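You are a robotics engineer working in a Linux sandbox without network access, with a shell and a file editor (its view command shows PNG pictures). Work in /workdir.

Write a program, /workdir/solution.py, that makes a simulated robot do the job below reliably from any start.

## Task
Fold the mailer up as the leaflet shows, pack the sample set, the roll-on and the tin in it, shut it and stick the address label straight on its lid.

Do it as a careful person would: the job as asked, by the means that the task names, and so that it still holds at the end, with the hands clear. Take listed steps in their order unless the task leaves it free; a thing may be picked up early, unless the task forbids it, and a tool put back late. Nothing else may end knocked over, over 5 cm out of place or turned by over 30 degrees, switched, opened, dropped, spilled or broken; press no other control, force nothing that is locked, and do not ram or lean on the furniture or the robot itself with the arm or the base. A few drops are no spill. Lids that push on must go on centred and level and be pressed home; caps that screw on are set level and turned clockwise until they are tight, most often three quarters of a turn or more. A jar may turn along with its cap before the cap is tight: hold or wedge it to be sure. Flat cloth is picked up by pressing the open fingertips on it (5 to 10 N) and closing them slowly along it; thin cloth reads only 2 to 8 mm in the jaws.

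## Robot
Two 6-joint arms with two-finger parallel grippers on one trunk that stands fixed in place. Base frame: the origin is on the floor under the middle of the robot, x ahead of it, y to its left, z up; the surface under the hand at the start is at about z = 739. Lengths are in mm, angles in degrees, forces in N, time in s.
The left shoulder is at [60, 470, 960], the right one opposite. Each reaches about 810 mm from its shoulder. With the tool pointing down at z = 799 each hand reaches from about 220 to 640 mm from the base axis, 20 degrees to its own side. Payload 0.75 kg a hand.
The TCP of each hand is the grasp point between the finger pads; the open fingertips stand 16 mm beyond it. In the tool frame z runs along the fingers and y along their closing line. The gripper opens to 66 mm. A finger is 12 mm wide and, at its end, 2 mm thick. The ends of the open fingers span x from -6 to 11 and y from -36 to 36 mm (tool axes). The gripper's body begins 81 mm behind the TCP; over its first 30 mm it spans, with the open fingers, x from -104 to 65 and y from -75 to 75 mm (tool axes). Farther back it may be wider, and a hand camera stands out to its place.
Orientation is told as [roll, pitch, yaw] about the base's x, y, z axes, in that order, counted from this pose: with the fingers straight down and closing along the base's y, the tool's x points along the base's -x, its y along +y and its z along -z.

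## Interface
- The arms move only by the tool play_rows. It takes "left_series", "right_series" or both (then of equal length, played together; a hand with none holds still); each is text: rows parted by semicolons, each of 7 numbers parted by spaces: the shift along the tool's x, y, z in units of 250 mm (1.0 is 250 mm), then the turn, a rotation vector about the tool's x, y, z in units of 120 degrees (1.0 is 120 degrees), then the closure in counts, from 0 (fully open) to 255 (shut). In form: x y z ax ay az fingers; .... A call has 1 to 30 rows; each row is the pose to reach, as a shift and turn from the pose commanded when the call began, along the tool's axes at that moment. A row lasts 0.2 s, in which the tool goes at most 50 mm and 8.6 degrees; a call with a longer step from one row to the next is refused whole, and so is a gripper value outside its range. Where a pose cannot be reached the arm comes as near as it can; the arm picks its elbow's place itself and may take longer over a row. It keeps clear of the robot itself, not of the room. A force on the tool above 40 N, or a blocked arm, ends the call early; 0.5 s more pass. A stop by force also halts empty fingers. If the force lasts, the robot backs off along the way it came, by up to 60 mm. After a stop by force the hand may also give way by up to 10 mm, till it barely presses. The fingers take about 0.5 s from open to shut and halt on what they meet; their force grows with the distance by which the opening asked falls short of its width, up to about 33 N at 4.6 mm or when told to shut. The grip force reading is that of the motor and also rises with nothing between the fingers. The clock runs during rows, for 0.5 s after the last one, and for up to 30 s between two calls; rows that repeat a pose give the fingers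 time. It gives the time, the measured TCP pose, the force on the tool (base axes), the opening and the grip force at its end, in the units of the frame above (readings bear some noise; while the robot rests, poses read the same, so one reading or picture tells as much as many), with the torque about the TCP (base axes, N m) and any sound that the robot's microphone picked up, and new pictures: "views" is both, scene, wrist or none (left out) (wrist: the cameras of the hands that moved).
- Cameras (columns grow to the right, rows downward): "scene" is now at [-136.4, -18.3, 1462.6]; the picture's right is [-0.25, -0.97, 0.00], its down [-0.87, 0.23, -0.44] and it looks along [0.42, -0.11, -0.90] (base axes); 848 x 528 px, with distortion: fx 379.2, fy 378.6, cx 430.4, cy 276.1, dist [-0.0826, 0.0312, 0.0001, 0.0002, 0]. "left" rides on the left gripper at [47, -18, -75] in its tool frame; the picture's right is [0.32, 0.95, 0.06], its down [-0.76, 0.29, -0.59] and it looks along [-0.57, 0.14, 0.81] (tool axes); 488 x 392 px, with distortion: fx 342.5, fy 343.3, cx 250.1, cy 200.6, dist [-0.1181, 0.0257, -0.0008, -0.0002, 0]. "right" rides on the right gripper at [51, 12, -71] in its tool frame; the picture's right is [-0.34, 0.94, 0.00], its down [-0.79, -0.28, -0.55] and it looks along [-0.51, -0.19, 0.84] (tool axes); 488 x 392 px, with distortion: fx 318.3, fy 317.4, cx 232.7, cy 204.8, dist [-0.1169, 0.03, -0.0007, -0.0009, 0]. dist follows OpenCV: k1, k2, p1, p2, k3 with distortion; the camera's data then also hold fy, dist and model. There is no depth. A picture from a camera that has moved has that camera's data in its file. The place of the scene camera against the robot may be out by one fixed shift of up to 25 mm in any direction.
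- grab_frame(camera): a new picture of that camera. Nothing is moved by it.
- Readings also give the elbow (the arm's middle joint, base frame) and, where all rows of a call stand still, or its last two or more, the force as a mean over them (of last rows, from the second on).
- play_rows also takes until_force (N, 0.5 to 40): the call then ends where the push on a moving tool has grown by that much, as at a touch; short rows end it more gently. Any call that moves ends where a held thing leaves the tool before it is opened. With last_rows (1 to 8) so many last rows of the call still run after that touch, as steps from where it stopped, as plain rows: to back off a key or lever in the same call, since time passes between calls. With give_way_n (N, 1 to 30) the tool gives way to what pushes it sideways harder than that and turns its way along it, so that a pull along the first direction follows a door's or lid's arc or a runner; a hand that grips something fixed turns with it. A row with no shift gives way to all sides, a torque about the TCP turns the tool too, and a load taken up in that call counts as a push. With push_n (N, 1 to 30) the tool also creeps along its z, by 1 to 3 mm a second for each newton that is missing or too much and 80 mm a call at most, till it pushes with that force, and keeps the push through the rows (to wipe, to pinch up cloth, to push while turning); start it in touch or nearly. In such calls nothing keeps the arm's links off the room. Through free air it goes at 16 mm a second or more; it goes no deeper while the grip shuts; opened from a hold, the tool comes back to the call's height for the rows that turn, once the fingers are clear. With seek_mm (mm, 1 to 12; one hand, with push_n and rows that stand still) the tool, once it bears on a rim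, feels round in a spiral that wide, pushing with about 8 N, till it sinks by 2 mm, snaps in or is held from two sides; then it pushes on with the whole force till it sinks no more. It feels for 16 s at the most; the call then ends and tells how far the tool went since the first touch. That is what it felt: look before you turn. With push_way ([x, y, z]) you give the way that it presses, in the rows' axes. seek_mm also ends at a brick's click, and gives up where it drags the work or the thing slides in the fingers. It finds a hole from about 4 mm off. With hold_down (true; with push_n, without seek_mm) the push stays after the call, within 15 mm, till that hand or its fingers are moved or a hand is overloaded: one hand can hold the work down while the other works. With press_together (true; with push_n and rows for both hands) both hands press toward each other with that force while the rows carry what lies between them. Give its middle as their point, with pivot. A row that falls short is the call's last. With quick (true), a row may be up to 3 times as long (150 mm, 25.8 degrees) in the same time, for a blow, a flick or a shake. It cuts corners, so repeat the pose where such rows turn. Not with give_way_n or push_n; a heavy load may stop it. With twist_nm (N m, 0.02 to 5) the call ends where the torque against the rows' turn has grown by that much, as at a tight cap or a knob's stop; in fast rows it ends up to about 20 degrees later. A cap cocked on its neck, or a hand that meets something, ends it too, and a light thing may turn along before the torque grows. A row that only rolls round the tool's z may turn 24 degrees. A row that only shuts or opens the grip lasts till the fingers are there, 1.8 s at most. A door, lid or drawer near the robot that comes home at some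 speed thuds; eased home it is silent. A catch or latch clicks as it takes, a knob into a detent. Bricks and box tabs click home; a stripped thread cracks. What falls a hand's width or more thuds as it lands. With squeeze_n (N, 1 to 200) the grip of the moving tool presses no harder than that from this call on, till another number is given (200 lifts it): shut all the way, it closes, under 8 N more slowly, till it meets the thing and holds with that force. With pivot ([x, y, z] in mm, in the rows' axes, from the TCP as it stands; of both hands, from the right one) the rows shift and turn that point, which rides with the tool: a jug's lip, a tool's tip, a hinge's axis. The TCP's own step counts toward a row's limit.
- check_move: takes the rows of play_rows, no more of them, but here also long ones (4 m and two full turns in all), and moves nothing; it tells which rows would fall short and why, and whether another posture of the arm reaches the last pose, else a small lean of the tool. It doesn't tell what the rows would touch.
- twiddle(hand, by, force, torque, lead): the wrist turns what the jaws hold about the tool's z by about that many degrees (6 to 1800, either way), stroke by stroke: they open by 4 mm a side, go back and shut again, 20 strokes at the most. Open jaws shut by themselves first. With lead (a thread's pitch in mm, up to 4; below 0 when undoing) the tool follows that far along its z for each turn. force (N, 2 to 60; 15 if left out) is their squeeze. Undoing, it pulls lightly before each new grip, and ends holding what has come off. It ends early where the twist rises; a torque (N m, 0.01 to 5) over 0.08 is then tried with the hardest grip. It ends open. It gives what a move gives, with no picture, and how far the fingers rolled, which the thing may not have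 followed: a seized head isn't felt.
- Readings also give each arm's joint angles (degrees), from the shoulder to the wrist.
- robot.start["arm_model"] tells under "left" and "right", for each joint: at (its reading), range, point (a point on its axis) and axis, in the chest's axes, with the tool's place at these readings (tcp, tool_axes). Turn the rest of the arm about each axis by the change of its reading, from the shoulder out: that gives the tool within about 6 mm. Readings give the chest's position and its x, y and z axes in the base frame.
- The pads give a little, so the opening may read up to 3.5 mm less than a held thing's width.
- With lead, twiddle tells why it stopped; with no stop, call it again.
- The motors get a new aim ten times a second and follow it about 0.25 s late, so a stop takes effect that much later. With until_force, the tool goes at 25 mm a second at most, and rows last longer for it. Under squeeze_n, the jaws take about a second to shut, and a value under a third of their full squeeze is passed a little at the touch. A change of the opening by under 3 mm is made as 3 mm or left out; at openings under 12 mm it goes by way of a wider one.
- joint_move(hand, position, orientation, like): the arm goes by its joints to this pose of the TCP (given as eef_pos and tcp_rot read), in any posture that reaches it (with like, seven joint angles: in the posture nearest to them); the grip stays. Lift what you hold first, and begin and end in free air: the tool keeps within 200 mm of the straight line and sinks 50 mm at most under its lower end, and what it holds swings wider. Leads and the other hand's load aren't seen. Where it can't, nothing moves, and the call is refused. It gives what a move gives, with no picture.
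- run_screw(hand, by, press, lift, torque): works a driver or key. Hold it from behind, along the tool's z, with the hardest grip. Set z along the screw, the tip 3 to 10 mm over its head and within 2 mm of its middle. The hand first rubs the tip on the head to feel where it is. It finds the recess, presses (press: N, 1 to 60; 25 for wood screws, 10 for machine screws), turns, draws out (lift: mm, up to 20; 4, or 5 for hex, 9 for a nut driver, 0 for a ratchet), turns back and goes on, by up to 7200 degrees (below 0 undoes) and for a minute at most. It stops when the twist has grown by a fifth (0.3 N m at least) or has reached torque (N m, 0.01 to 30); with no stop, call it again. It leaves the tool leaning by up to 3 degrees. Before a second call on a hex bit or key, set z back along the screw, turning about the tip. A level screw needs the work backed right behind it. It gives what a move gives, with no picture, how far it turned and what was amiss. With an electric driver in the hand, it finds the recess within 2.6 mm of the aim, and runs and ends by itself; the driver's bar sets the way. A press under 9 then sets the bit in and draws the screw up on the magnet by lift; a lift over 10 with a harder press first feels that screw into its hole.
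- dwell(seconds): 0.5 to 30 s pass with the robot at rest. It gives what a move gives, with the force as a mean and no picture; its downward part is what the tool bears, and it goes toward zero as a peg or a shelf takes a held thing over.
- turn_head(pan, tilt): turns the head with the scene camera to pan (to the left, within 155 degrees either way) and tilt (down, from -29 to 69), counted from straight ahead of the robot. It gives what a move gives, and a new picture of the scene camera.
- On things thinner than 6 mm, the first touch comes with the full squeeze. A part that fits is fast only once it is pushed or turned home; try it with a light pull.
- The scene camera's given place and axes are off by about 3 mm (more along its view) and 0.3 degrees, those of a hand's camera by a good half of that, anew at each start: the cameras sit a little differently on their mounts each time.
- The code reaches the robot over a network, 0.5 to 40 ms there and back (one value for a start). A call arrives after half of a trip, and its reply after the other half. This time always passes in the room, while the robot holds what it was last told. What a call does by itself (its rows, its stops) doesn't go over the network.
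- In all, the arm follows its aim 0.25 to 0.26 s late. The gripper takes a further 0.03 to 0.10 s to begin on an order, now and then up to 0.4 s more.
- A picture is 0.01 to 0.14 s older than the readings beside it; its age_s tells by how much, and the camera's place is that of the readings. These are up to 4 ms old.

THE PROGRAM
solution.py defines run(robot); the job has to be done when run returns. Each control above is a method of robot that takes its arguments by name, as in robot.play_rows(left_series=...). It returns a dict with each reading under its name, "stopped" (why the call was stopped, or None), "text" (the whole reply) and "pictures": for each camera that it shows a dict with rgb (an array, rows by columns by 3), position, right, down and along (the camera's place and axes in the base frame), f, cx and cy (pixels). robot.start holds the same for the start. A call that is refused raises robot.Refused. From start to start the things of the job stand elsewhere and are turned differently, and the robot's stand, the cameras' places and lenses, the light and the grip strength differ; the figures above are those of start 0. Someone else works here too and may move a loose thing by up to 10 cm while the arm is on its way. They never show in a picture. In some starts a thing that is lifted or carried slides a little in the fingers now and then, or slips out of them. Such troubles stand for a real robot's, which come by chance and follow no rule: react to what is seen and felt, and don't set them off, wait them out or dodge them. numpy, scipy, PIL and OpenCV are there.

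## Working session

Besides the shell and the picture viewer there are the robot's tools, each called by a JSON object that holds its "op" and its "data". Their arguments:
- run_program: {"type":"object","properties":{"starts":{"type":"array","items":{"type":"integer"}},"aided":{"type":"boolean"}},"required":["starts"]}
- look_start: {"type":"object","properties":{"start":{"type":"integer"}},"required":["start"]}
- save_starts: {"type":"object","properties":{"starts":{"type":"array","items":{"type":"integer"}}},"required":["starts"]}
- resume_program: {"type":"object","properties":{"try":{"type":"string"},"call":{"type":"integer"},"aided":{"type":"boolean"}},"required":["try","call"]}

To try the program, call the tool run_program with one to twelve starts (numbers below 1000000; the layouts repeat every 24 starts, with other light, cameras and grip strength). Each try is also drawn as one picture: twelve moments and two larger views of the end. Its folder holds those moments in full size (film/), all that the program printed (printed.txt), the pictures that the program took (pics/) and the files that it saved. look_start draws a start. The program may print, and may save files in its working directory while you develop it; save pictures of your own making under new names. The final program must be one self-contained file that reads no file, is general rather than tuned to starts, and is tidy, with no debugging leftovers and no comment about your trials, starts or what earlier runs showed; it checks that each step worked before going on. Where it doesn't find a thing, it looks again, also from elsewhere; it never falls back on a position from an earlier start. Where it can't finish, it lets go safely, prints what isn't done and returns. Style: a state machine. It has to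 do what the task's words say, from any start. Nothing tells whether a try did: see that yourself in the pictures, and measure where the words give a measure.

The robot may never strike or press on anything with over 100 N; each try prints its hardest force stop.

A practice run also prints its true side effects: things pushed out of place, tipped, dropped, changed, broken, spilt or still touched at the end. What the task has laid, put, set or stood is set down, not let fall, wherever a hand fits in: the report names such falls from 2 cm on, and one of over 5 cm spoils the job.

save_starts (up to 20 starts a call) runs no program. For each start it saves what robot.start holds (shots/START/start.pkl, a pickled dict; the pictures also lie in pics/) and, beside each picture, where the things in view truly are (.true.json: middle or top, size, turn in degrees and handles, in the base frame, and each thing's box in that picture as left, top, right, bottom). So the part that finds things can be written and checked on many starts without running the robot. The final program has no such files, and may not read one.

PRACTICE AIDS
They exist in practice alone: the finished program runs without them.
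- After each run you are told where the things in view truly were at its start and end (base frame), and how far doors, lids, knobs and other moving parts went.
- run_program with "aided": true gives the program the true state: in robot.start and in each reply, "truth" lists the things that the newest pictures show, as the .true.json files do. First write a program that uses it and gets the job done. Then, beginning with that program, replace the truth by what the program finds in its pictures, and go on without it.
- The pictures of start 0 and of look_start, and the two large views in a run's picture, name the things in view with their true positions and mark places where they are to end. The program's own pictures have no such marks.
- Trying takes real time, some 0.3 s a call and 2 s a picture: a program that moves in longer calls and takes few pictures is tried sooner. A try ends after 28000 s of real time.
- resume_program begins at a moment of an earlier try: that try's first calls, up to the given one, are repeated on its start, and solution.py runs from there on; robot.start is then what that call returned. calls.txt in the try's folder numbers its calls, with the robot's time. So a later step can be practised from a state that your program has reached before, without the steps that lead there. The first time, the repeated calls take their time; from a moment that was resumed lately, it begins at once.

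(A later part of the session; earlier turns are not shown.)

```bash
cd /workdir; wc -l src/*.py dev/*.py | tail -80; ls runs | tail -20
```

```text
     3 dev/S.py
    74 dev/blank.py
     5 dev/build.py
    33 dev/clr.py
   154 dev/core.py
     9 dev/crop.py
     9 dev/d1.py
    12 dev/d2.py
     8 dev/d3.py
    45 dev/des.py
   118 dev/e_.py
    19 dev/ed.py
     2 dev/exp.py
   136 dev/harness.py
     8 dev/l0.py
    18 dev/l1.py
   146 dev/lab.py
    12 dev/loader.py
    15 dev/mont.py
   269 dev/old_hands3.py
   352 dev/old_hands7.py
    96 dev/old_harness7.py
     1 dev/pre1.py
     7 dev/q1.py
    11 dev/q2.py
    13 dev/q3.py
    17 dev/q4.py
   140 dev/sim.py
     7 dev/t1.py
    12 dev/t10.py
    17 dev/t11.py
    18 dev/t12.py
    18 dev/t13.py
    33 dev/t14.py
     7 dev/t15.py
    14 dev/t16.py
    14 dev/t17.py
    21 dev/t18.py
    33 dev/t19.py
    18 dev/t2.py
     9 dev/t20.py
     9 dev/t21.py
    13 dev/t22.py
    10 dev/t23.py
     6 dev/t24.py
    14 dev/t25.py
    10 dev/t26.py
     7 dev/t27.py
    15 dev/t28.py
     6 dev/t29.py
    14 dev/t3.py
    15 dev/t30.py
     5 dev/t31.py
    25 dev/t4.py
    27 dev/t5.py
    35 dev/t6.py
    13 dev/t7.py
    13 dev/t8.py
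    15 dev/t9.py
    18 dev/top.py
    42 dev/viz.py
  2265 total
053_start7
053_start9
054_start0
054_start2
054_start7
054_start9
056_start7
057_start7
058_start1
058_start3
058_start4
058_start5
058_start6
058_start8
059_start0
059_start1
059_start2
059_start3
059_start5
059_start6wc: 'src/*.py': No such file or directory
```

```bash
cd /workdir/dev; wc -l src/*.py; cat src/10_core.py src/15_pictures.py src/20_mailer.py
```

```text
   148 src/10_core.py
   146 src/15_pictures.py
   160 src/20_mailer.py
   268 src/30_motion.py
   254 src/40_finding.py
   169 src/50_eyes.py
   478 src/60_hands.py
   298 src/70_carrying.py
   255 src/80_job.py
  2176 total
import itertools
import math
import re
from collections import Counter
from dataclasses import dataclass, field, replace
from enum import Enum, IntEnum
from functools import cached_property

import cv2
import numpy as np
from scipy.ndimage import map_coordinates
from scipy.optimize import least_squares
from scipy.spatial.transform import Rotation

SIDES = {"left": 1, "right": -1}
TOOL_DOWN = np.diag([-1.0, 1.0, -1.0])
OTHER = {"left": "right", "right": "left"}
FULL_OPENING = 66.0
FINGERTIP = 16.0
ROUGH_TABLE_HEIGHT = 739.0
DECK_CORNER = (190, 600, 840)


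# ---------------------------------------------------------------- geometry

def vec(*values):
    return np.array(values, float)


def unit(v):
    v = np.asarray(v, float)
    return v / np.linalg.norm(v)


def turn(axis, degrees):
    if isinstance(axis, str):
        axis = np.eye(3)["xyz".index(axis)]
    return cv2.Rodrigues(unit(axis) * math.radians(degrees))[0]


def pose(position=(0, 0, 0), axes=None):
    T = np.eye(4)
    T[:3, 3] = position
    if axes is not None:
        T[:3, :3] = axes
    return T


def inverse(T):
    return pose(-T[:3, :3].T @ T[:3, 3], T[:3, :3].T)


def apply(T, points):
    return np.asarray(points, float) @ T[:3, :3].T + T[:3, 3]


def rotvec(R):
    return Rotation.from_matrix(R).as_rotvec(degrees=True)


def from_rotvec(v):
    return cv2.Rodrigues(np.radians(v))[0]


def nudged(T, change):
    return T @ pose(change[:3], from_rotvec(change[3:6]))


def spot(x, y, yaw=0.0):
    """A place on the table."""
    return pose((x, y, 0), turn("z", yaw))


def blend(A, B, t):
    swing = rotvec(A[:3, :3].T @ B[:3, :3])
    return pose(A[:3, 3] * (1 - t) + B[:3, 3] * t, A[:3, :3] @ from_rotvec(swing * t))


def gap(A, B):
    """Distance (mm) and angle (degrees) between two poses."""
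    return np.linalg.norm(A[:3, 3] - B[:3, 3]), np.linalg.norm(rotvec(A[:3, :3].T @ B[:3, :3]))


def wrap(degrees, period=360.0):
    return (degrees + period / 2) % period - period / 2


def sin(degrees):
    return math.sin(math.radians(degrees))


def cos(degrees):
    return math.cos(math.radians(degrees))


def heading(direction):
    return math.degrees(math.atan2(direction[1], direction[0]))


def steps(first, last, step):
    return np.linspace(first, last, max(2, math.ceil(abs(last - first) / step) + 1))


def cheapest(options):
    return min(options, key=lambda option: option[0])


def read_pose(reply, side):
    axes = Rotation.from_euler("xyz", reply[side + "_tcp_rot"], degrees=True).as_matrix()
    return pose(reply[side + "_eef_pos"], axes @ TOOL_DOWN)


class Kinematics:
    """One arm's joints, from the model that the robot gives."""

    def __init__(self, start, side):
        model = start["arm_model"][side]
        chest = pose(start["chest position"], Rotation.from_matrix(np.array(start["chest axes"]).T).as_matrix())
        self.used = [i for i, (lo, hi) in enumerate(model["range"]) if hi > lo]
        self.at = np.array(model["at"])[self.used]
        self.range = np.array(model["range"])[self.used]
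        self.points = apply(chest, np.array(model["point"])[self.used])
        self.axes = np.array([unit(chest[:3, :3] @ model["axis"][i]) for i in self.used])
        self.tool = chest @ pose(model["tcp"], Rotation.from_matrix(np.array(model["tool_axes"]).T).as_matrix())

    def forward(self, q):
        """The tool's pose, and each joint's point and axis."""
        M = np.eye(4)
        points, axes = [], []
        for point, axis, angle in zip(self.points, self.axes, np.radians(q - self.at)):
            points.append(apply(M, point))
            axes.append(M[:3, :3] @ axis)
            R = cv2.Rodrigues(axis * angle)[0]
            M = M @ pose(point - R @ point, R)
        return M @ self.tool, np.array(points), np.array(axes)

    def solve(self, T, q):
        """Joint angles near q for a tool pose, and by how much they miss it."""
        q = np.array(q, float)
        for _ in range(60):
            now, points, axes = self.forward(q)
            miss = np.r_[T[:3, 3] - now[:3, 3], 200 * cv2.Rodrigues(T[:3, :3] @ now[:3, :3].T)[0].ravel()]
            if np.linalg.norm(miss) < 0.05:
                break
            J = np.vstack([np.cross(axes, now[:3, 3] - points).T, 200 * axes.T])
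            step = np.degrees(np.linalg.solve(J.T @ J + 30 * np.eye(len(q)), J.T @ miss))
            q = np.clip(q + step * min(1, 20 / np.abs(step).max()), *self.range.T)
        return q, np.linalg.norm(miss)
# ---------------------------------------------------------------- pictures

class Picture:
    """One camera picture with its lens, its place and the maps in which edges are looked for."""

    def __init__(self, data):
        self.K = np.array([[data["f"], 0, data["cx"]], [0, data.get("fy", data["f"]), data["cy"]], [0, 0, 1.0]])
        self.dist = np.array(data.get("dist", np.zeros(5)), float)
        axes = np.column_stack([data["right"], data["down"], data["along"]])
        self.T = pose(data["position"], Rotation.from_matrix(axes).as_matrix())
        red, green, blue = cv2.split(cv2.GaussianBlur(np.float32(data["rgb"]), (0, 0), 0.7) + 8)
        red, blue = (layer / np.median((layer / green)[np.abs(np.log(red / green)) < 0.18]) for layer in (red, blue))
        level = cv2.GaussianBlur((red + green + blue) / 3, (0, 0), 3)
        self.light = (red + green + blue) / 3
        self.level = level + 10
        self.pink = red - green
        self.green = np.maximum(green - (red + blue) / 2, 0)
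        self.pale = self.green + self.light / 2
        self.paper = cv2.morphologyEx(np.minimum.reduce([red, green, blue]), cv2.MORPH_CLOSE, np.ones((7, 7)))
        self.card = (self.pink > 0.13 * self.light) & (self.pink > 13)
        dim = (self.light < 0.52 * np.percentile(self.light, 80)) & ~self.card
        self.dark = cv2.morphologyEx(np.uint8(dim), cv2.MORPH_OPEN, np.ones((4, 4)))
        spread = cv2.morphologyEx(cv2.merge([red, green, blue]), cv2.MORPH_GRADIENT, np.ones((3, 3))).max(2)
        self.busy = spread > 0.14 * self.level
        self.blocked = cv2.dilate(self.dark, np.ones((5, 5)))

    @property
    def eye(self):
        return self.T[:3, 3]

    def project(self, points):
        p = apply(inverse(self.T), points)
        z = np.maximum(p[..., 2], 1.0)
        x, y = p[..., 0] / z, p[..., 1] / z
        k1, k2, p1, p2, _ = self.dist
        r2 = np.minimum(x * x + y * y, 3.0)
        g = 1 + k1 * r2 + k2 * r2 * r2
        xd = x * g + 2 * p1 * x * y + p2 * (r2 + 2 * x * x)
        yd = y * g + p1 * (r2 + 2 * y * y) + 2 * p2 * x * y
        return np.stack([self.K[0, 0] * xd + self.K[0, 2], self.K[1, 1] * yd + self.K[1, 2]], -1)

    def rays(self, px):
        """The sight lines through these pixels, in the camera's axes."""
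        return np.insert(cv2.undistortPoints(np.float64(px)[:, None], self.K, self.dist)[:, 0], 2, 1, 1)

    def holds(self, px, margin=1):
        h, w = self.light.shape
        return (px[..., 0] >= margin) & (px[..., 0] <= w - 1 - margin) & (px[..., 1] >= margin) & (px[..., 1] <= h - 1 - margin)

    def at(self, layer, px):
        return map_coordinates(layer, [px[..., 1], px[..., 0]], np.float32, order=1, mode="nearest")

    def response(self, cue, px, outward):
        """How well the picture shows an edge of this kind at these pixels; a clear one gives 1 or more."""
        def step(layer):
            return self.at(layer, px - outward) - self.at(layer, px + outward)

        def groove(layer):
            near_bank, near, far, far_bank = (self.at(layer, px + shift * outward) for shift in (-2.5, -0.4, 0.4, 2.5))
            return np.minimum(near_bank, far_bank) - (near + far) / 2

        measures = {
            Cue.CARD: lambda: step(self.pink) / 0.10,
            Cue.CUT: lambda: groove(self.pink) / 0.06,
            Cue.SHADE: lambda: np.abs(step(self.light)) / 0.14,
            Cue.CREASE: lambda: groove(self.light) / 0.04,
            Cue.GREEN: lambda: step(self.green) / 0.10,
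            Cue.PALE: lambda: step(self.pale) / 0.10,
            Cue.BRIGHT: lambda: step(self.light) / 0.14,
            Cue.PAPER: lambda: step(self.paper) / 0.14,
            Cue.DARK: lambda: -step(self.light) / 0.30,
        }
        return measures[cue]() / self.at(self.level, px) * self.holds(px, 3)


class Cue(IntEnum):
    """How an edge shows: card against the room, cut card against card, a change of shade, a groove, a coloured rim."""

    HIDDEN, CARD, CUT, SHADE, CREASE, GREEN, PALE, BRIGHT, PAPER, DARK = range(10)


class Sighting:
    """The points of a shape's edges that one picture should show."""

    def __init__(self, shape, picture):
        self.picture = picture
        points, along, outward = shape.edges()
        offsets, cues = shape.seen_in(picture)
        px = picture.project(points + offsets)
        self.shown = (cues != Cue.HIDDEN) & picture.holds(px, 3)
        self.offsets, self.cues, self.px = offsets[self.shown], cues[self.shown], px[self.shown]
        points = (points + offsets)[self.shown]
        normals = (picture.project(points + along[self.shown]) - self.px)[:, ::-1] * (1, -1)
        sense = np.sum((picture.project(points + outward[self.shown]) - self.px) * normals, 1, keepdims=True)
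        length = np.linalg.norm(normals, axis=1, keepdims=True) + 1e-9
        self.normals = np.where(sense < 0, -normals, normals) / length
        self.widths = np.where(np.isin(self.cues, (Cue.CREASE, Cue.CUT))[:, None], np.maximum(1, 1.4 * np.abs(sense) / length), 1)

    def search(self, reach):
        """How far across each edge (pixels) the picture shows it, and how clearly."""
        shifts = np.arange(-reach, reach + 0.1, 0.25)
        responses = np.zeros((len(self.px), len(shifts)))
        for cue in set(self.cues):
            these = self.cues == cue
            normals = self.normals[these, None]
            responses[these] = self.picture.response(cue, self.px[these, None] + normals * shifts[:, None], normals * self.widths[these, None])
        best = responses.argmax(1)
        return shifts[best], np.clip(responses.max(1), 0, 1) * np.where((best == 0) | (best == len(shifts) - 1), 0.3, 1)

    def shifts(self, shape):
        """How far across each edge (pixels) a changed shape has it."""
        return np.sum((self.picture.project(shape.edges()[0][self.shown] + self.offsets) - self.px) * self.normals, 1)


@dataclass
class Fit:
    shape: object
    values: np.ndarray
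    information: np.ndarray
    support: float


def fit_edges(build, spread, pictures, reaches=(6, 4, 3, 2, 2)):
    """Finds the values, each about 0 within its spread, for which the shape that they build matches the pictures."""
    spread = np.asarray(spread, float)
    values = np.zeros(len(spread))
    for reach in reaches:
        sightings = [Sighting(build(values), picture) for picture in pictures]
        found, clear = np.hstack([sighting.search(reach) for sighting in sightings])
        varied = [build(values + 0.1 * step) for step in np.eye(len(spread))]
        slopes = np.column_stack([np.concatenate([sighting.shifts(shape) for sighting in sightings]) / 0.1 for shape in varied])
        change = np.zeros(len(spread))
        for _ in range(6):
            weights = 0.5 * clear ** 2 / (1 + ((found - slopes @ change) / (reach / 4)) ** 2)
            information = slopes.T @ (slopes * weights[:, None])
            change = np.linalg.solve(information + np.diag(spread ** -2), slopes.T @ (weights * found) - values / spread ** 2)
        values = values + change
    return Fit(build(values), values, information, float(np.sum(clear * (np.abs(found - slopes @ change) < 1.2)) / (len(found) + 1)))


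def agreement(shape, pictures, slack):
    """Grows with each point of the shape's edges that the pictures show within the slack (mm), and falls with each other one."""
    def reach(picture):
        return max(1.25, round(slack * picture.K[0, 0] / np.linalg.norm(picture.eye - shape.place[:3, 3]) * 4) / 4)

    return sum(np.sum(Sighting(shape, picture).search(reach(picture))[1] - 0.4) for picture in pictures)
# ---------------------------------------------------------------- the mailer's shape
# The mailer's own frame has its origin on the table under the middle of the floor,
# x toward the lid, y to the left and z up. Outlines are those of the flat blank.

CARD = 3.0
THUMB_NOTCH = 13.0


@dataclass
class Panel:
    parent: str
    hinge: np.ndarray
    outward: np.ndarray
    outline: np.ndarray

    @property
    def length(self):
        return np.ptp(self.outline @ self.outward[:2])

    @property
    def width(self):
        return np.ptp(self.outline @ self.outward[1::-1])

    def point(self, along, radius):
        """The point of the blank at this place along the crease and this far from it."""
        return np.where(self.outward[:2] == 0, along, (self.hinge + radius * self.outward)[:2])

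    def swing(self, degrees):
        R = turn(np.cross(self.outward, (0, 0, 1)), degrees)
        return pose(self.hinge - R @ self.hinge, R)


def make_panels():
    def panel(parent, hinge, outward, outline, mirror=(1, 1)):
        outline = np.array(outline, float) * mirror
        if cv2.contourArea(outline.astype(np.float32), True) < 0:
            outline = outline[::-1]
        return Panel(parent, vec(*vec(*hinge) * mirror, CARD / 2), vec(*vec(*outward) * mirror, 0), outline)

    def across(half):
        return half + [(x, -y) for x, y in half[::-1]]

    def along(half):
        return half + [(-x, y) for x, y in half[::-1]]

    panels = {
        "floor": panel("", (0, 0), (1, 0), across([(-58.8, 98.3), (58.8, 98.3)])),
        "front wall": panel("floor", (-58.8, 0), (-1, 0), across([(-58.8, 95), (-129.8, 95)])),
        "back wall": panel("floor", (58.8, 0), (1, 0), across([(58.8, 95), (129.8, 95)])),
        "lid": panel("back wall", (129.8, 0), (1, 0), across([(129.8, 87), (244.3, 87)])),
        "tuck flap": panel("lid", (244.3, 0), (1, 0), across([(244.3, 82.4), (290, 82.4), (302.5, 75), (308.8, 61)])),
    }
    ear = [(61.5, 95), (61.5, 150), (112, 150), (127, 123), (127.5, 95)]
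    wing = [(242, 87), (216, 149), (181, 149), (166, 139.5), (153, 128.3), (142.7, 116.3), (134.5, 101), (131, 87)]
    for side, s in SIDES.items():
        for name, parent, start, half in (("outer wall", "floor", 98.3, [(60.3, 98.3), (60.3, 169.2)]),
                                          ("wall top", side + " outer wall", 169.2, [(56.5, 169.2), (56.5, 176)]),
                                          ("inner wall", side + " wall top", 176, [(56, 176), (54, 246)])):
            panels[f"{side} {name}"] = panel(parent, (0, start), (0, 1), along(half), (1, s))
        panels[side + " front ear"] = panel("front wall", (61.5, 95), (0, 1), ear, (-1, s))
        panels[side + " back ear"] = panel("back wall", (61.5, 95), (0, 1), ear, (1, s))
        panels[side + " lid wing"] = panel("lid", (198, 87), (0, 1), wing, (1, s))
    return panels


PANELS = make_panels()


def outline_marks(outline, spacing):
    """Points along a counter-clockwise outline, with the directions along it and out of it."""
    marks = []
    for a, b in zip(outline, np.roll(outline, -1, 0)):
        count = max(1, round(np.linalg.norm(b - a) / spacing))
        x, y = unit(b - a)
        marks += [((*(a + (b - a) * (i + 0.5) / count), 0), (x, y, 0), (y, -x, 0)) for i in range(count)]
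    return np.array(marks).transpose(1, 0, 2)


def make_marks():
    """The marks on all panels' edges: where they are, whose they are, and which crease (if any) they lie on."""
    marks, owners, creases = [], [], []
    for i, (name, panel) in enumerate(PANELS.items()):
        own = outline_marks(panel.outline, 6)
        own = own[:, (own[0, :, 0] > -129) | (np.abs(own[0, :, 1]) > THUMB_NOTCH)]
        own[0, :, 2] = CARD / 2
        crease = np.full(own.shape[1], -1)
        for k, (other, joined) in enumerate(PANELS.items()):
            if joined.parent and name in (other, joined.parent):
                crease[np.abs((own[0] - joined.hinge) @ joined.outward) < 0.1] = k
        marks.append(own)
        owners.append(np.full(len(crease), i))
        creases.append(crease)
    return np.concatenate(marks, 1), np.concatenate(owners), np.concatenate(creases)


MARKS, MARK_OWNERS, MARK_CREASES = make_marks()


@dataclass
class Mailer:
    """Where the mailer lies and how far each of its creases is folded."""

    place: np.ndarray
    folds: dict = field(default_factory=lambda: dict.fromkeys(PANELS, 0.0))

    def folded(self, changes):
        return Mailer(self.place, {**self.folds, **changes})

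    def moved(self, place):
        return Mailer(place, self.folds)

    def frame(self, name):
        """Takes points of the flat blank to where this panel now has them."""
        panel = PANELS[name]
        return self.frame(panel.parent) @ panel.swing(self.folds[name]) if panel.parent else self.place

    @cached_property
    def frames(self):
        return np.array([self.frame(name) for name in PANELS])

    def edges(self):
        frames = self.frames[MARK_OWNERS]
        points, along, outward = np.einsum("nij,knj->kni", frames[:, :3, :3], MARKS)
        return points + frames[:, :3, 3], along, outward

    def corners(self):
        return [apply(frame, np.insert(panel.outline, 2, CARD / 2, 1)) for frame, panel in zip(self.frames, PANELS.values())]

    def tucked_in(self):
        """Whether the tuck flap's edge is on the inner side of the front wall."""
        edge = apply(self.frame("tuck flap"), (*PANELS["tuck flap"].point(0, PANELS["tuck flap"].length), 0))
        return apply(inverse(self.frame("front wall")), edge)[2] > -2 * CARD

    def first_hit(self, eye, points):
        """How far beyond each point (mm) the sight line through it first meets card."""
        nearest = np.full(len(points), np.inf)
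        for frame, panel in zip(self.frames, PANELS.values()):
            start, rays = apply(inverse(frame), eye), (points - eye) @ frame[:3, :3]
            share = (CARD / 2 - start[2]) / np.where(rays[:, 2] == 0, 1e-9, rays[:, 2])
            normals = (np.roll(panel.outline, -1, 0) - panel.outline)[:, ::-1] * (1, -1)
            inside = np.all((start + share[:, None] * rays)[:, :2] @ normals.T <= np.sum(panel.outline * normals, 1), 1)
            nearest = np.where(inside & (share > 0), np.minimum(nearest, share), nearest)
        return (nearest - 1) * np.linalg.norm(points - eye, axis=1)

    def seen_in(self, picture):
        """For each mark, the offset to the face of the card that is seen, and how its edge shows."""
        points, along, outward = self.edges()
        normals = self.frames[MARK_OWNERS, :3, 2]
        sight = picture.eye - points
        pixel = np.linalg.norm(sight, axis=1) / picture.K[0, 0]
        across = np.cross(sight, along)
        across *= (np.sign(np.sum(across * outward, 1)) / np.linalg.norm(across, axis=1))[:, None]
        cut, facing = MARK_CREASES < 0, np.sum(sight * outward, 1) > 0.4 * np.linalg.norm(sight, axis=1)
        flat = np.array(list(self.folds.values()))[MARK_CREASES] < 25
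        cues = np.where(cut, np.where(facing, Cue.CUT, Cue.SHADE), np.where(flat, Cue.CREASE, Cue.SHADE))
        cues[np.isinf(self.first_hit(picture.eye, points + across * (2 + 1.5 * pixel[:, None])))] = Cue.CARD
        cues[self.first_hit(picture.eye, points - 1.5 * outward) < -4] = Cue.HIDDEN
        cues[picture.at(picture.blocked, picture.project(points)) > 0.5] = Cue.HIDDEN
        face = np.sign(np.sum(normals * np.where((~cut & (cues == Cue.CARD))[:, None], across, sight), 1))
        return normals * (CARD / 2 * face * (cues != Cue.CUT))[:, None], cues
```

```bash
cd /workdir/dev; cat src/30_motion.py src/50_eyes.py
```

```text
# ---------------------------------------------------------------- moving the arms

class Trouble(Exception):
    """A step did not work."""


class Refusal(Trouble):
    """The robot would not take a call."""


def check(condition, complaint):
    if not condition:
        raise Trouble(complaint)


Hold = Enum("Hold", "PRESS FRONT_WALL BACK_WALL GOODS LABEL")
# Low and high corners of the gripper's rail, motor, two cameras and wrist, in the tool's axes.
HAND_BOXES = (((-22, -75, -97), (17, 75, -73)), ((-36, -50, -97), (0, 50, -85)), ((-117, -23, -135), (10, 23, -95)),
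              ((38, -28, -95), (68, 28, -70)), ((-30, -30, -220), (30, 30, -135)))
HAND_BODY = np.concatenate([list(itertools.product(*map(steps, low, high, [14] * 3))) for low, high in HAND_BOXES])


def hand_points(opening):
    """Points all over the hand, in the tool's axes."""
    return np.concatenate([HAND_BODY, [(x * (6 + 0.35 * back), y * (opening / 2 + 2 + 0.35 * back), FINGERTIP - back)
                                       for x in (-1, 0, 1) for y in (-1, 1) for back in range(0, 70, 11)]])


@dataclass
class Way:
    """A pose of the TCP, with the opening of the jaws and the force that the tool is to exert there."""

    pose: np.ndarray
    opening: float = 0.0
    push: np.ndarray = field(default_factory=lambda: np.zeros(3))

    def carried(self, T):
        return Way(T @ self.pose, self.opening, T[:3, :3] @ self.push)

    def shifted(self, shift):
        return Way(pose(shift) @ self.pose, self.opening)

    def raised(self, height):
        return self.shifted((0, 0, height))

    def withdrawn(self, distance):
        return self.shifted(-distance * self.pose[:3, 2])

    def opened(self, opening):
        return replace(self, opening=opening)

    def pushing(self, force):
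        return replace(self, push=np.array(force, float))

    def toward(self, other, t):
        return Way(blend(self.pose, other.pose, t), self.opening + (other.opening - self.opening) * t,
                   self.push + (other.push - self.push) * t)


def attitude(spin=0.0, lean=0.0, toward=0.0):
    """Tool axes: pointing down, spun about the upright, the wrist then leant toward a compass heading."""
    return turn((-sin(toward), cos(toward), 0), lean) @ turn("z", spin) @ TOOL_DOWN


def fingertip_at(point, axes, opening=0.0, finger=0):
    """The way that puts the end of one finger's pad (-1, +1), or the middle between them (0), on a point."""
    return Way(pose(point, axes) @ pose((0, -finger * opening / 2, -FINGERTIP)), opening)


class Arm:
    """One arm. Aims are true poses over the table; commands lead them by the sag and friction of the joints."""

    SAG = vec(0, 0.28, 0.1, 0, 0, 0)
    SAG_PER_LEVER = vec(0, 3.15, 2.45, 3.0, 1.6, 0)
    FRICTION = vec(0.32, 0.02, 0.36, 0.3, 0.2, 0.35)
    FRICTION_PER_LEVER = vec(0, 1.8, 0.75, 0, 0, 0)
    GIVE = vec(0.8, 0.2, 0.28, 0.7, 1.0, 5.0)

    def __init__(self, start, side):
        self.side = side
        self.joints = Kinematics(start, side)
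        self.footing = pose((0, 0, -ROUGH_TABLE_HEIGHT))
        self.offsets = np.zeros(6)
        self.shoulder = self.joints.points[0, :2]
        self.hold = None
        self.read(start)
        self.camera = inverse(self.reading) @ Picture(start["pictures"][side]).T
        self.command = self.reading
        self.aim = Way(self.pose, self.opening)

    def read(self, reply):
        self.reading = read_pose(reply, self.side)
        self.q = self.joints.solve(self.reading, np.array(reply[self.side + "_joint angles"])[self.joints.used])[0]
        self.force = np.array(reply[self.side + "_force"])
        self.opening = reply[self.side + "_opening"]

    def pose_at(self, q):
        return self.footing @ self.joints.forward(q + self.offsets)[0]

    @property
    def pose(self):
        return self.pose_at(self.q)

    @property
    def holding(self):
        """The command that keeps the arm where it is, as after a stop."""
        return self.joints.forward(self.q + self.lead(self.q, np.zeros(3))[0])[0]

    @property
    def lag(self):
        return self.pose[:3, 3] - self.aim.pose[:3, 3]

    def angles_for(self, T, near):
        q, miss = self.joints.solve(inverse(self.footing) @ T, near + self.offsets)
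        return q - self.offsets, miss

    def lead(self, q, push):
        """How far the command has to lead each joint to stand at q, and how much more to move it."""
        tool, points, axes = self.joints.forward(q)
        speeds = np.cross(axes, tool[:3, 3] - points) / 1000
        wrist = np.cross(axes, points[4] - points)[:, 2] / 1000 * (np.arange(6) < 3)
        lever = (wrist + speeds[:, 2]) / 2
        return (self.SAG + self.SAG_PER_LEVER * lever + self.GIVE * (speeds @ push),
                self.FRICTION + self.FRICTION_PER_LEVER * np.abs(lever))

    def commands(self, ways):
        q = self.q
        lead, friction = self.lead(q, self.aim.push)
        sense = np.clip((self.joints.solve(self.command, q)[0] - lead - q) / friction, -1, 1)
        before = self.angles_for(self.aim.pose, q)[0] + lead
        commands = []
        for way in ways:
            q, miss = self.angles_for(way.pose, q)
            if miss > 2:
                raise Trouble(f"the {self.side} arm does not reach {way.pose[:3, 3].round()}")
            lead, friction = self.lead(q, way.push)
            sense = np.clip(sense + (q + lead - before) / 0.12, -1, 1)
            before = q + lead
            low, high = self.joints.range.T
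            commands.append(self.joints.forward(np.clip(before + friction * sense, low + 1, high - 1))[0])
        return commands

    def room(self, q, ways):
        """How far (degrees, up to 20) the joints stay from their limits when they follow these ways from q."""
        room, (low, high) = 20.0, self.joints.range.T
        for way in in_rows({self.side: ways}, {self.side: ways[0]}, 400, 20)[self.side]:
            previous, (q, miss) = q, self.angles_for(way.pose, q)
            room = min(room, (q - low).min() - miss, (high - q).min() - miss, 80 - np.abs(q - previous).max(), 20 - 20 * miss)
            if room < 0:
                break
        return room

    def postures(self, ways):
        """Joint angles at the first of these ways from which all of them can be followed, each with its room."""
        for wrist in ((0, 50, 0), (0, 50, 120), (0, 50, -120), (0, -40, 0), (0, -40, 120), (0, -40, -120)):
            q = self.angles_for(ways[0].pose, vec(45, 35, 85, *wrist))[0]
            room = self.room(q, ways)
            if room > 1:
                yield q, room

    def can_follow(self, ways):
        return any(room > 2.5 for _, room in self.postures(ways))

    def posture_for(self, ways):
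        postures = list(self.postures(ways))
        check(postures, f"the {self.side} arm has no posture for {ways[-1].pose[:3, 3].round()}")
        return max(postures, key=lambda posture: posture[1] - np.abs(posture[0] - self.q).max() / 40)[0]


def in_rows(paths, starts, speed, swing=6.5):
    """Cuts the paths of one or both hands, way by way in step, into rows of 0.2 s."""
    rows = {side: [] for side in paths}
    last = dict(starts)
    for i in range(max(map(len, paths.values()))):
        goal = {side: path[min(i, len(path) - 1)] for side, path in paths.items()}
        count = 1
        for side in paths:
            distance, angle = gap(last[side].pose, goal[side].pose)
            count = max(count, math.ceil(distance / (0.2 * speed) - 0.01), math.ceil(angle / swing - 0.01))
        for side in paths:
            rows[side] += [last[side].toward(goal[side], (k + 1) / count) for k in range(count)]
        last = goal
    return rows


class Rig:
    """Both arms, and the calls that move them."""

    def __init__(self, robot):
        self.robot = robot
        self.arms = {side: Arm(robot.start, side) for side in SIDES}
        self.reply = robot.start
        self.clicks = 0

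    def call(self, control, **arguments):
        try:
            self.reply = getattr(self.robot, control)(**arguments)
        except self.robot.Refused as refusal:
            raise Refusal(f"{control} was refused: {refusal}") from None
        self.clicks += str(self.reply.get("heard")).count("click")
        for side, arm in self.arms.items():
            if side + "_eef_pos" in self.reply:
                arm.read(self.reply)
        return self.reply

    def wait(self, seconds):
        self.call("dwell", seconds=seconds)

    def move(self, side, *ways, speed=160, **options):
        self.move_both({side: ways}, speed, **options)

    def move_both(self, paths, speed=160, **options):
        aims = in_rows(paths, {side: self.arms[side].aim for side in paths}, speed)
        rows = {side: [Way(T, way.opening) for T, way in zip(self.arms[side].commands(ways), ways)] for side, ways in aims.items()}
        while all(rows.values()):
            rows = in_rows(rows, {side: Way(self.arms[side].command, self.arms[side].aim.opening) for side in paths}, 240, 8.4)
            done = self.play({side: ways[:30] for side, ways in rows.items()}, options)
            rows = {side: ways[done:] for side, ways in rows.items()}
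        for side, ways in aims.items():
            self.arms[side].aim = ways[-1]

    def play(self, rows, options):
        """Plays rows of commands and tells how many were played; card sliding out of the jaws only interrupts them."""
        series = {}
        for side, ways in rows.items():
            lines = []
            for way in ways:
                step = inverse(self.arms[side].command) @ way.pose
                numbers = np.r_[step[:3, 3] / 250, rotvec(step[:3, :3]) / 120]
                closure = round(255 * (1 - np.clip(way.opening / FULL_OPENING, 0, 1)))
                lines.append(" ".join(f"{number:.6f}" for number in numbers) + f" {closure}")
            series[side + "_series"] = ";".join(lines)
        reply = self.call("play_rows", **series, **options)
        stopped = reply["stopped"] or next((f"{key}: {text}" for key, text in reply.items() if "out of reach" in key), "")
        row = re.search(r"stopped in row (\d+)", stopped)
        done = min(int(row[1]), len(lines)) if row else len(lines)
        for side, ways in rows.items():
            arm = self.arms[side]
            arm.command = arm.holding if stopped else ways[-1].pose
            arm.aim = Way(arm.pose, ways[done - 1].opening)
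        if stopped and ("left the tool" not in stopped or any(self.arms[side].hold == Hold.GOODS for side in rows)):
            raise Trouble(f"the move was stopped: {stopped}")
        return done

    def swing(self, side, ways):
        """Goes through free air to the first of these ways, in a posture that suits all of them."""
        arm = self.arms[side]
        start, goal = arm.q, arm.posture_for(ways)
        try:
            self.move_joints(side, goal)
        except Refusal:
            for share in (0.3, 0.7, 1.0):
                self.move_joints(side, start + share * (goal - start))
        arm.aim = Way(ways[0].pose, arm.aim.opening)

    def move_joints(self, side, q):
        arm = self.arms[side]
        q = np.clip(q + arm.lead(q, np.zeros(3))[0], *(arm.joints.range + (1, -1)).T)
        command = arm.joints.forward(q)[0]
        like = np.zeros(7)
        like[arm.joints.used] = q
        orientation = Rotation.from_matrix(command[:3, :3] @ TOOL_DOWN).as_euler("xyz", degrees=True)
        reply = self.call("joint_move", hand=side, position=command[:3, 3].tolist(), orientation=orientation.tolist(),
                          like=like.tolist())
        arm.command = arm.holding if reply["stopped"] else command
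        arm.aim = Way(arm.pose, arm.aim.opening)
        if reply["stopped"]:
            raise Trouble(f"the move was stopped: {reply['stopped']}")
# ---------------------------------------------------------------- keeping track of things

GOODS_AREA = Grid((200, -280), (680, 440), 2.5)
LABEL_AREA = Grid((270, -620), (670, -170), 2.5)
HEAD_POSES = ((0, 55), (-12, 60), (12, 50))
LOOKOUTS = ((330, 440), (430, 300), (360, 130))
# The left hand's spin, lean and heading of lean, the point of the blank that its camera looks at, and the distance.
CALIBRATION_VIEWS = (
    (0, 28, 90, 60, 130, 300), (0, 0, 0, 120, 110, 230), (0, 52, 90, 90, 90, 270), (-45, 45, 70, 150, 100, 240),
    (-90, 50, 90, 60, 110, 240), (-90, 20, 60, 120, 110, 200), (-90, 0, 0, 60, 150, 200), (90, 25, 90, 60, 60, 260),
    (180, 25, 90, 20, 160, 220), (180, 50, 90, 40, 100, 260), (180, 25, 180, 120, 110, 240))


def aloft(side, axes, x=340, y=300):
    return Way(pose((x, SIDES[side] * y, 240), axes), FULL_OPENING)


class Eyes:
    """What the cameras have shown of the mailer, the goods, the label and the table."""

    def __init__(self, rig):
        self.rig = rig
        self.scene = pose((0, 0, -ROUGH_TABLE_HEIGHT))
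        self.mailer = Mailer(spot(320, 0))
        self.goods, self.packed = {}, {}
        self.label = self.table_edge = self.leaflet = None

    def picture(self, camera):
        arm = self.rig.arms.get(camera)
        if arm:
            self.rig.wait(0.5)
        picture = Picture(self.rig.call("grab_frame", camera=camera)["pictures"][camera])
        picture.T = arm.pose @ arm.camera if arm else self.scene @ picture.T
        return picture

    def clear_view(self, side):
        self.rig.swing(side, [aloft(side, attitude(), 330, 440)])

    def find_blank(self):
        """Finds the flat mailer, and by it where the scene camera is over the table."""
        for pan, tilt in HEAD_POSES:
            self.rig.call("turn_head", pan=pan, tilt=tilt)
            picture = self.picture("scene")
            given = picture.T
            blank = match_outline(Mailer(spot(320, 0)), picture, range(-60, 61, 4), 320)
            fit = fit_camera(picture, blank, [20, 20, 20, 0.25, 0.25, 0.25, 4], (8, 6, 4, 3, 2, 2))
            if fit.support > 0.5:
                self.scene = picture.T @ inverse(given) @ self.scene
                self.mailer = blank.moved(blank.place @ spot(0, 0, fit.values[6]))
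                return
        raise Trouble("the flat mailer is not seen")

    def sight_blank(self, side):
        """Looks at the blank from many postures of an arm. Gives the joint angles and camera poses."""
        arm, s, sights = self.rig.arms[side], SIDES[side], []
        for spin, lean, toward, u, v, distance in CALIBRATION_VIEWS:
            axes = attitude(s * spin, lean, s * toward)
            position = apply(self.mailer.place, (u, s * v, 0)) - axes @ (distance * vec(-sin(21), 0, cos(21)) + arm.camera[:3, 3])
            least_height = LABEL.height + 45 - (hand_points(FULL_OPENING) @ axes[2]).min()
            way = Way(pose(np.maximum(position, (290, -999, least_height)), axes), FULL_OPENING)
            try:
                if arm.room(arm.q, [arm.aim, way]) < 5:
                    self.rig.move(side, aloft(side, arm.aim.pose[:3, :3]))
                    self.rig.swing(side, [aloft(side, axes), way])
                self.rig.move(side, way)
            except Trouble:
                continue
            picture = self.picture(side)
            aim_camera(picture, self.mailer)
            for reaches in ((20, 14, 10, 6), (5, 4, 3)):
                fit = fit_camera(picture, self.mailer, [20, 20, 20, 4, 4, 4], reaches)
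            if fit.support > 0.45:
                sights.append((arm.q, picture.T, fit.information))
        self.rig.move(side, aloft(side, arm.aim.pose[:3, :3]))
        self.clear_view(side)
        return sights

    def calibrate_arms(self):
        """Measures both arms against the blank, then lays the table's frame as near to the base frame as they allow."""
        arms = self.rig.arms.values()
        for arm in arms:
            sights = self.sight_blank(arm.side)
            check(len(sights) >= 6 and calibrate(arm, sights) < 0.8, f"the {arm.side} camera's views of the blank do not agree")
        shift = spot(*-np.mean([apply(arm.footing, (350, 0, ROUGH_TABLE_HEIGHT))[:2] - (350, 0) for arm in arms], 0))
        self.scene, self.mailer = shift @ self.scene, self.mailer.moved(shift @ self.mailer.place)
        for arm in arms:
            arm.footing, arm.aim = shift @ arm.footing, arm.aim.carried(shift)
        measured = self.mailer.place
        check(gap(self.observe().place, measured)[0] < 3, "the blank has moved while the arms were measured against it")

    def search(self, solid, picture, grid, count=4):
        """The best fit of a solid within a part of the table, if it is good enough."""
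        fits = [fit_solid(candidate, picture) for candidate in solid_candidates(solid, picture, grid, count)]
        best = max(fits, key=lambda fit: fit.support)
        return best.shape if best.support > 0.52 else None

    def search_near(self, solid, picture, reach):
        """Finds a solid near where it is thought to be, and keeps it the same way round."""
        middle, yaw = solid.place[:2, 3], heading(solid.place[:3, 0])
        found = self.search(solid, picture, Grid(middle - reach, middle + reach + 1, 2))
        if not found:
            return None
        return replace(found, place=spot(*found.place[:2, 3], yaw + (not solid.round) * wrap(heading(found.place[:3, 0]) - yaw, 180)))

    def seek(self, name, solid, grid, side):
        """Finds a solid with the scene camera. Failing that, a free hand goes from place to place and both cameras look."""
        def pictures():
            yield self.picture("scene")
            for lookout in LOOKOUTS:
                self.rig.swing(side, [aloft(side, attitude(), *lookout)])
                yield from map(self.picture, ("scene", side))

        found = next(filter(None, (self.search(solid, picture, grid) for picture in pictures())), None)
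        check(found, f"the {name} is not seen")
        return found

    def survey_table(self):
        self.goods = {name: self.seek(name, solid, GOODS_AREA, "left") for name, solid in GOODS.items()}
        self.label = self.seek("label", LABEL, LABEL_AREA, "right")
        picture = self.picture("scene")
        x, y, _ = np.concatenate([*self.mailer.corners(), *(solid.corners() for solid in self.goods.values())]).max(0)
        edge, clarity = find_line(picture, (450, 0), 0, 400, (y - 20, 500))
        self.table_edge = edge if clarity > 0.19 else spot(450, y + 10)
        foot, clarity = find_line(picture, (0, -40), -90, 300, (x - 20, 740))
        self.leaflet = foot if clarity > 0.19 else spot(x + 15, 0, -90)

    def review_goods(self):
        """Looks whether any of the goods on the table lies elsewhere by now."""
        picture = self.picture("scene")
        for name, solid in self.goods.items():
            if not self.search_near(solid, picture, 12):
                self.goods[name] = self.search(solid, picture, GOODS_AREA) or solid

    def note_packed(self):
        """What has slipped from the fingers into the mailer counts as packed."""
        for name, solid in list(self.goods.items()):
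            place = inverse(self.mailer.place) @ solid.place
            if np.all(np.abs(place[:2, 3]) < (56, 86)):
                self.packed[name] = replace(self.goods.pop(name), place=place)

    def look_inside(self):
        """Measures with the left hand's camera where the packed goods lie on the mailer's floor."""
        place = self.observe("left").place
        picture = self.picture("left")
        picture.T = pose((0, 0, -CARD)) @ picture.T
        for name, solid in self.packed.items():
            found = self.search_near(replace(solid, place=place @ solid.place), picture, 25)
            self.packed[name] = replace(found, place=inverse(place) @ found.place) if found else solid

    def expect(self, folds):
        self.mailer = self.mailer.folded(folds)

    def observe(self, side=None, *loose):
        """Looks at the mailer with the scene camera and one hand's. The loose folds may be at any angle."""
        pictures = [self.picture(camera) for camera in (side, "scene") if camera]
        fit = track_mailer(self.mailer, pictures, loose)
        check(fit.support > 0.25, "the mailer is not recognised")
        self.mailer = fit.shape
        return self.mailer

    def obstacles(self):
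        """Boxes (frame, low and high corner) round the robot's deck, the leaflet, the mailer's panels and the goods."""
        boxes = {"deck": (self.rig.arms["left"].footing, (0, -600, 0), DECK_CORNER),
                 "leaflet": (self.leaflet @ pose(axes=turn("x", -20)), (-600, 0, -50), (600, 200, 400))}
        for frame, (name, panel) in zip(self.mailer.frames, PANELS.items()):
            boxes[name] = (frame, (*panel.outline.min(0), 0), (*panel.outline.max(0), CARD))
        for name, solid in self.goods.items():
            boxes[name] = (solid.place, (*-solid.size / 2, 0), (*solid.size / 2, solid.height))
        return boxes
```

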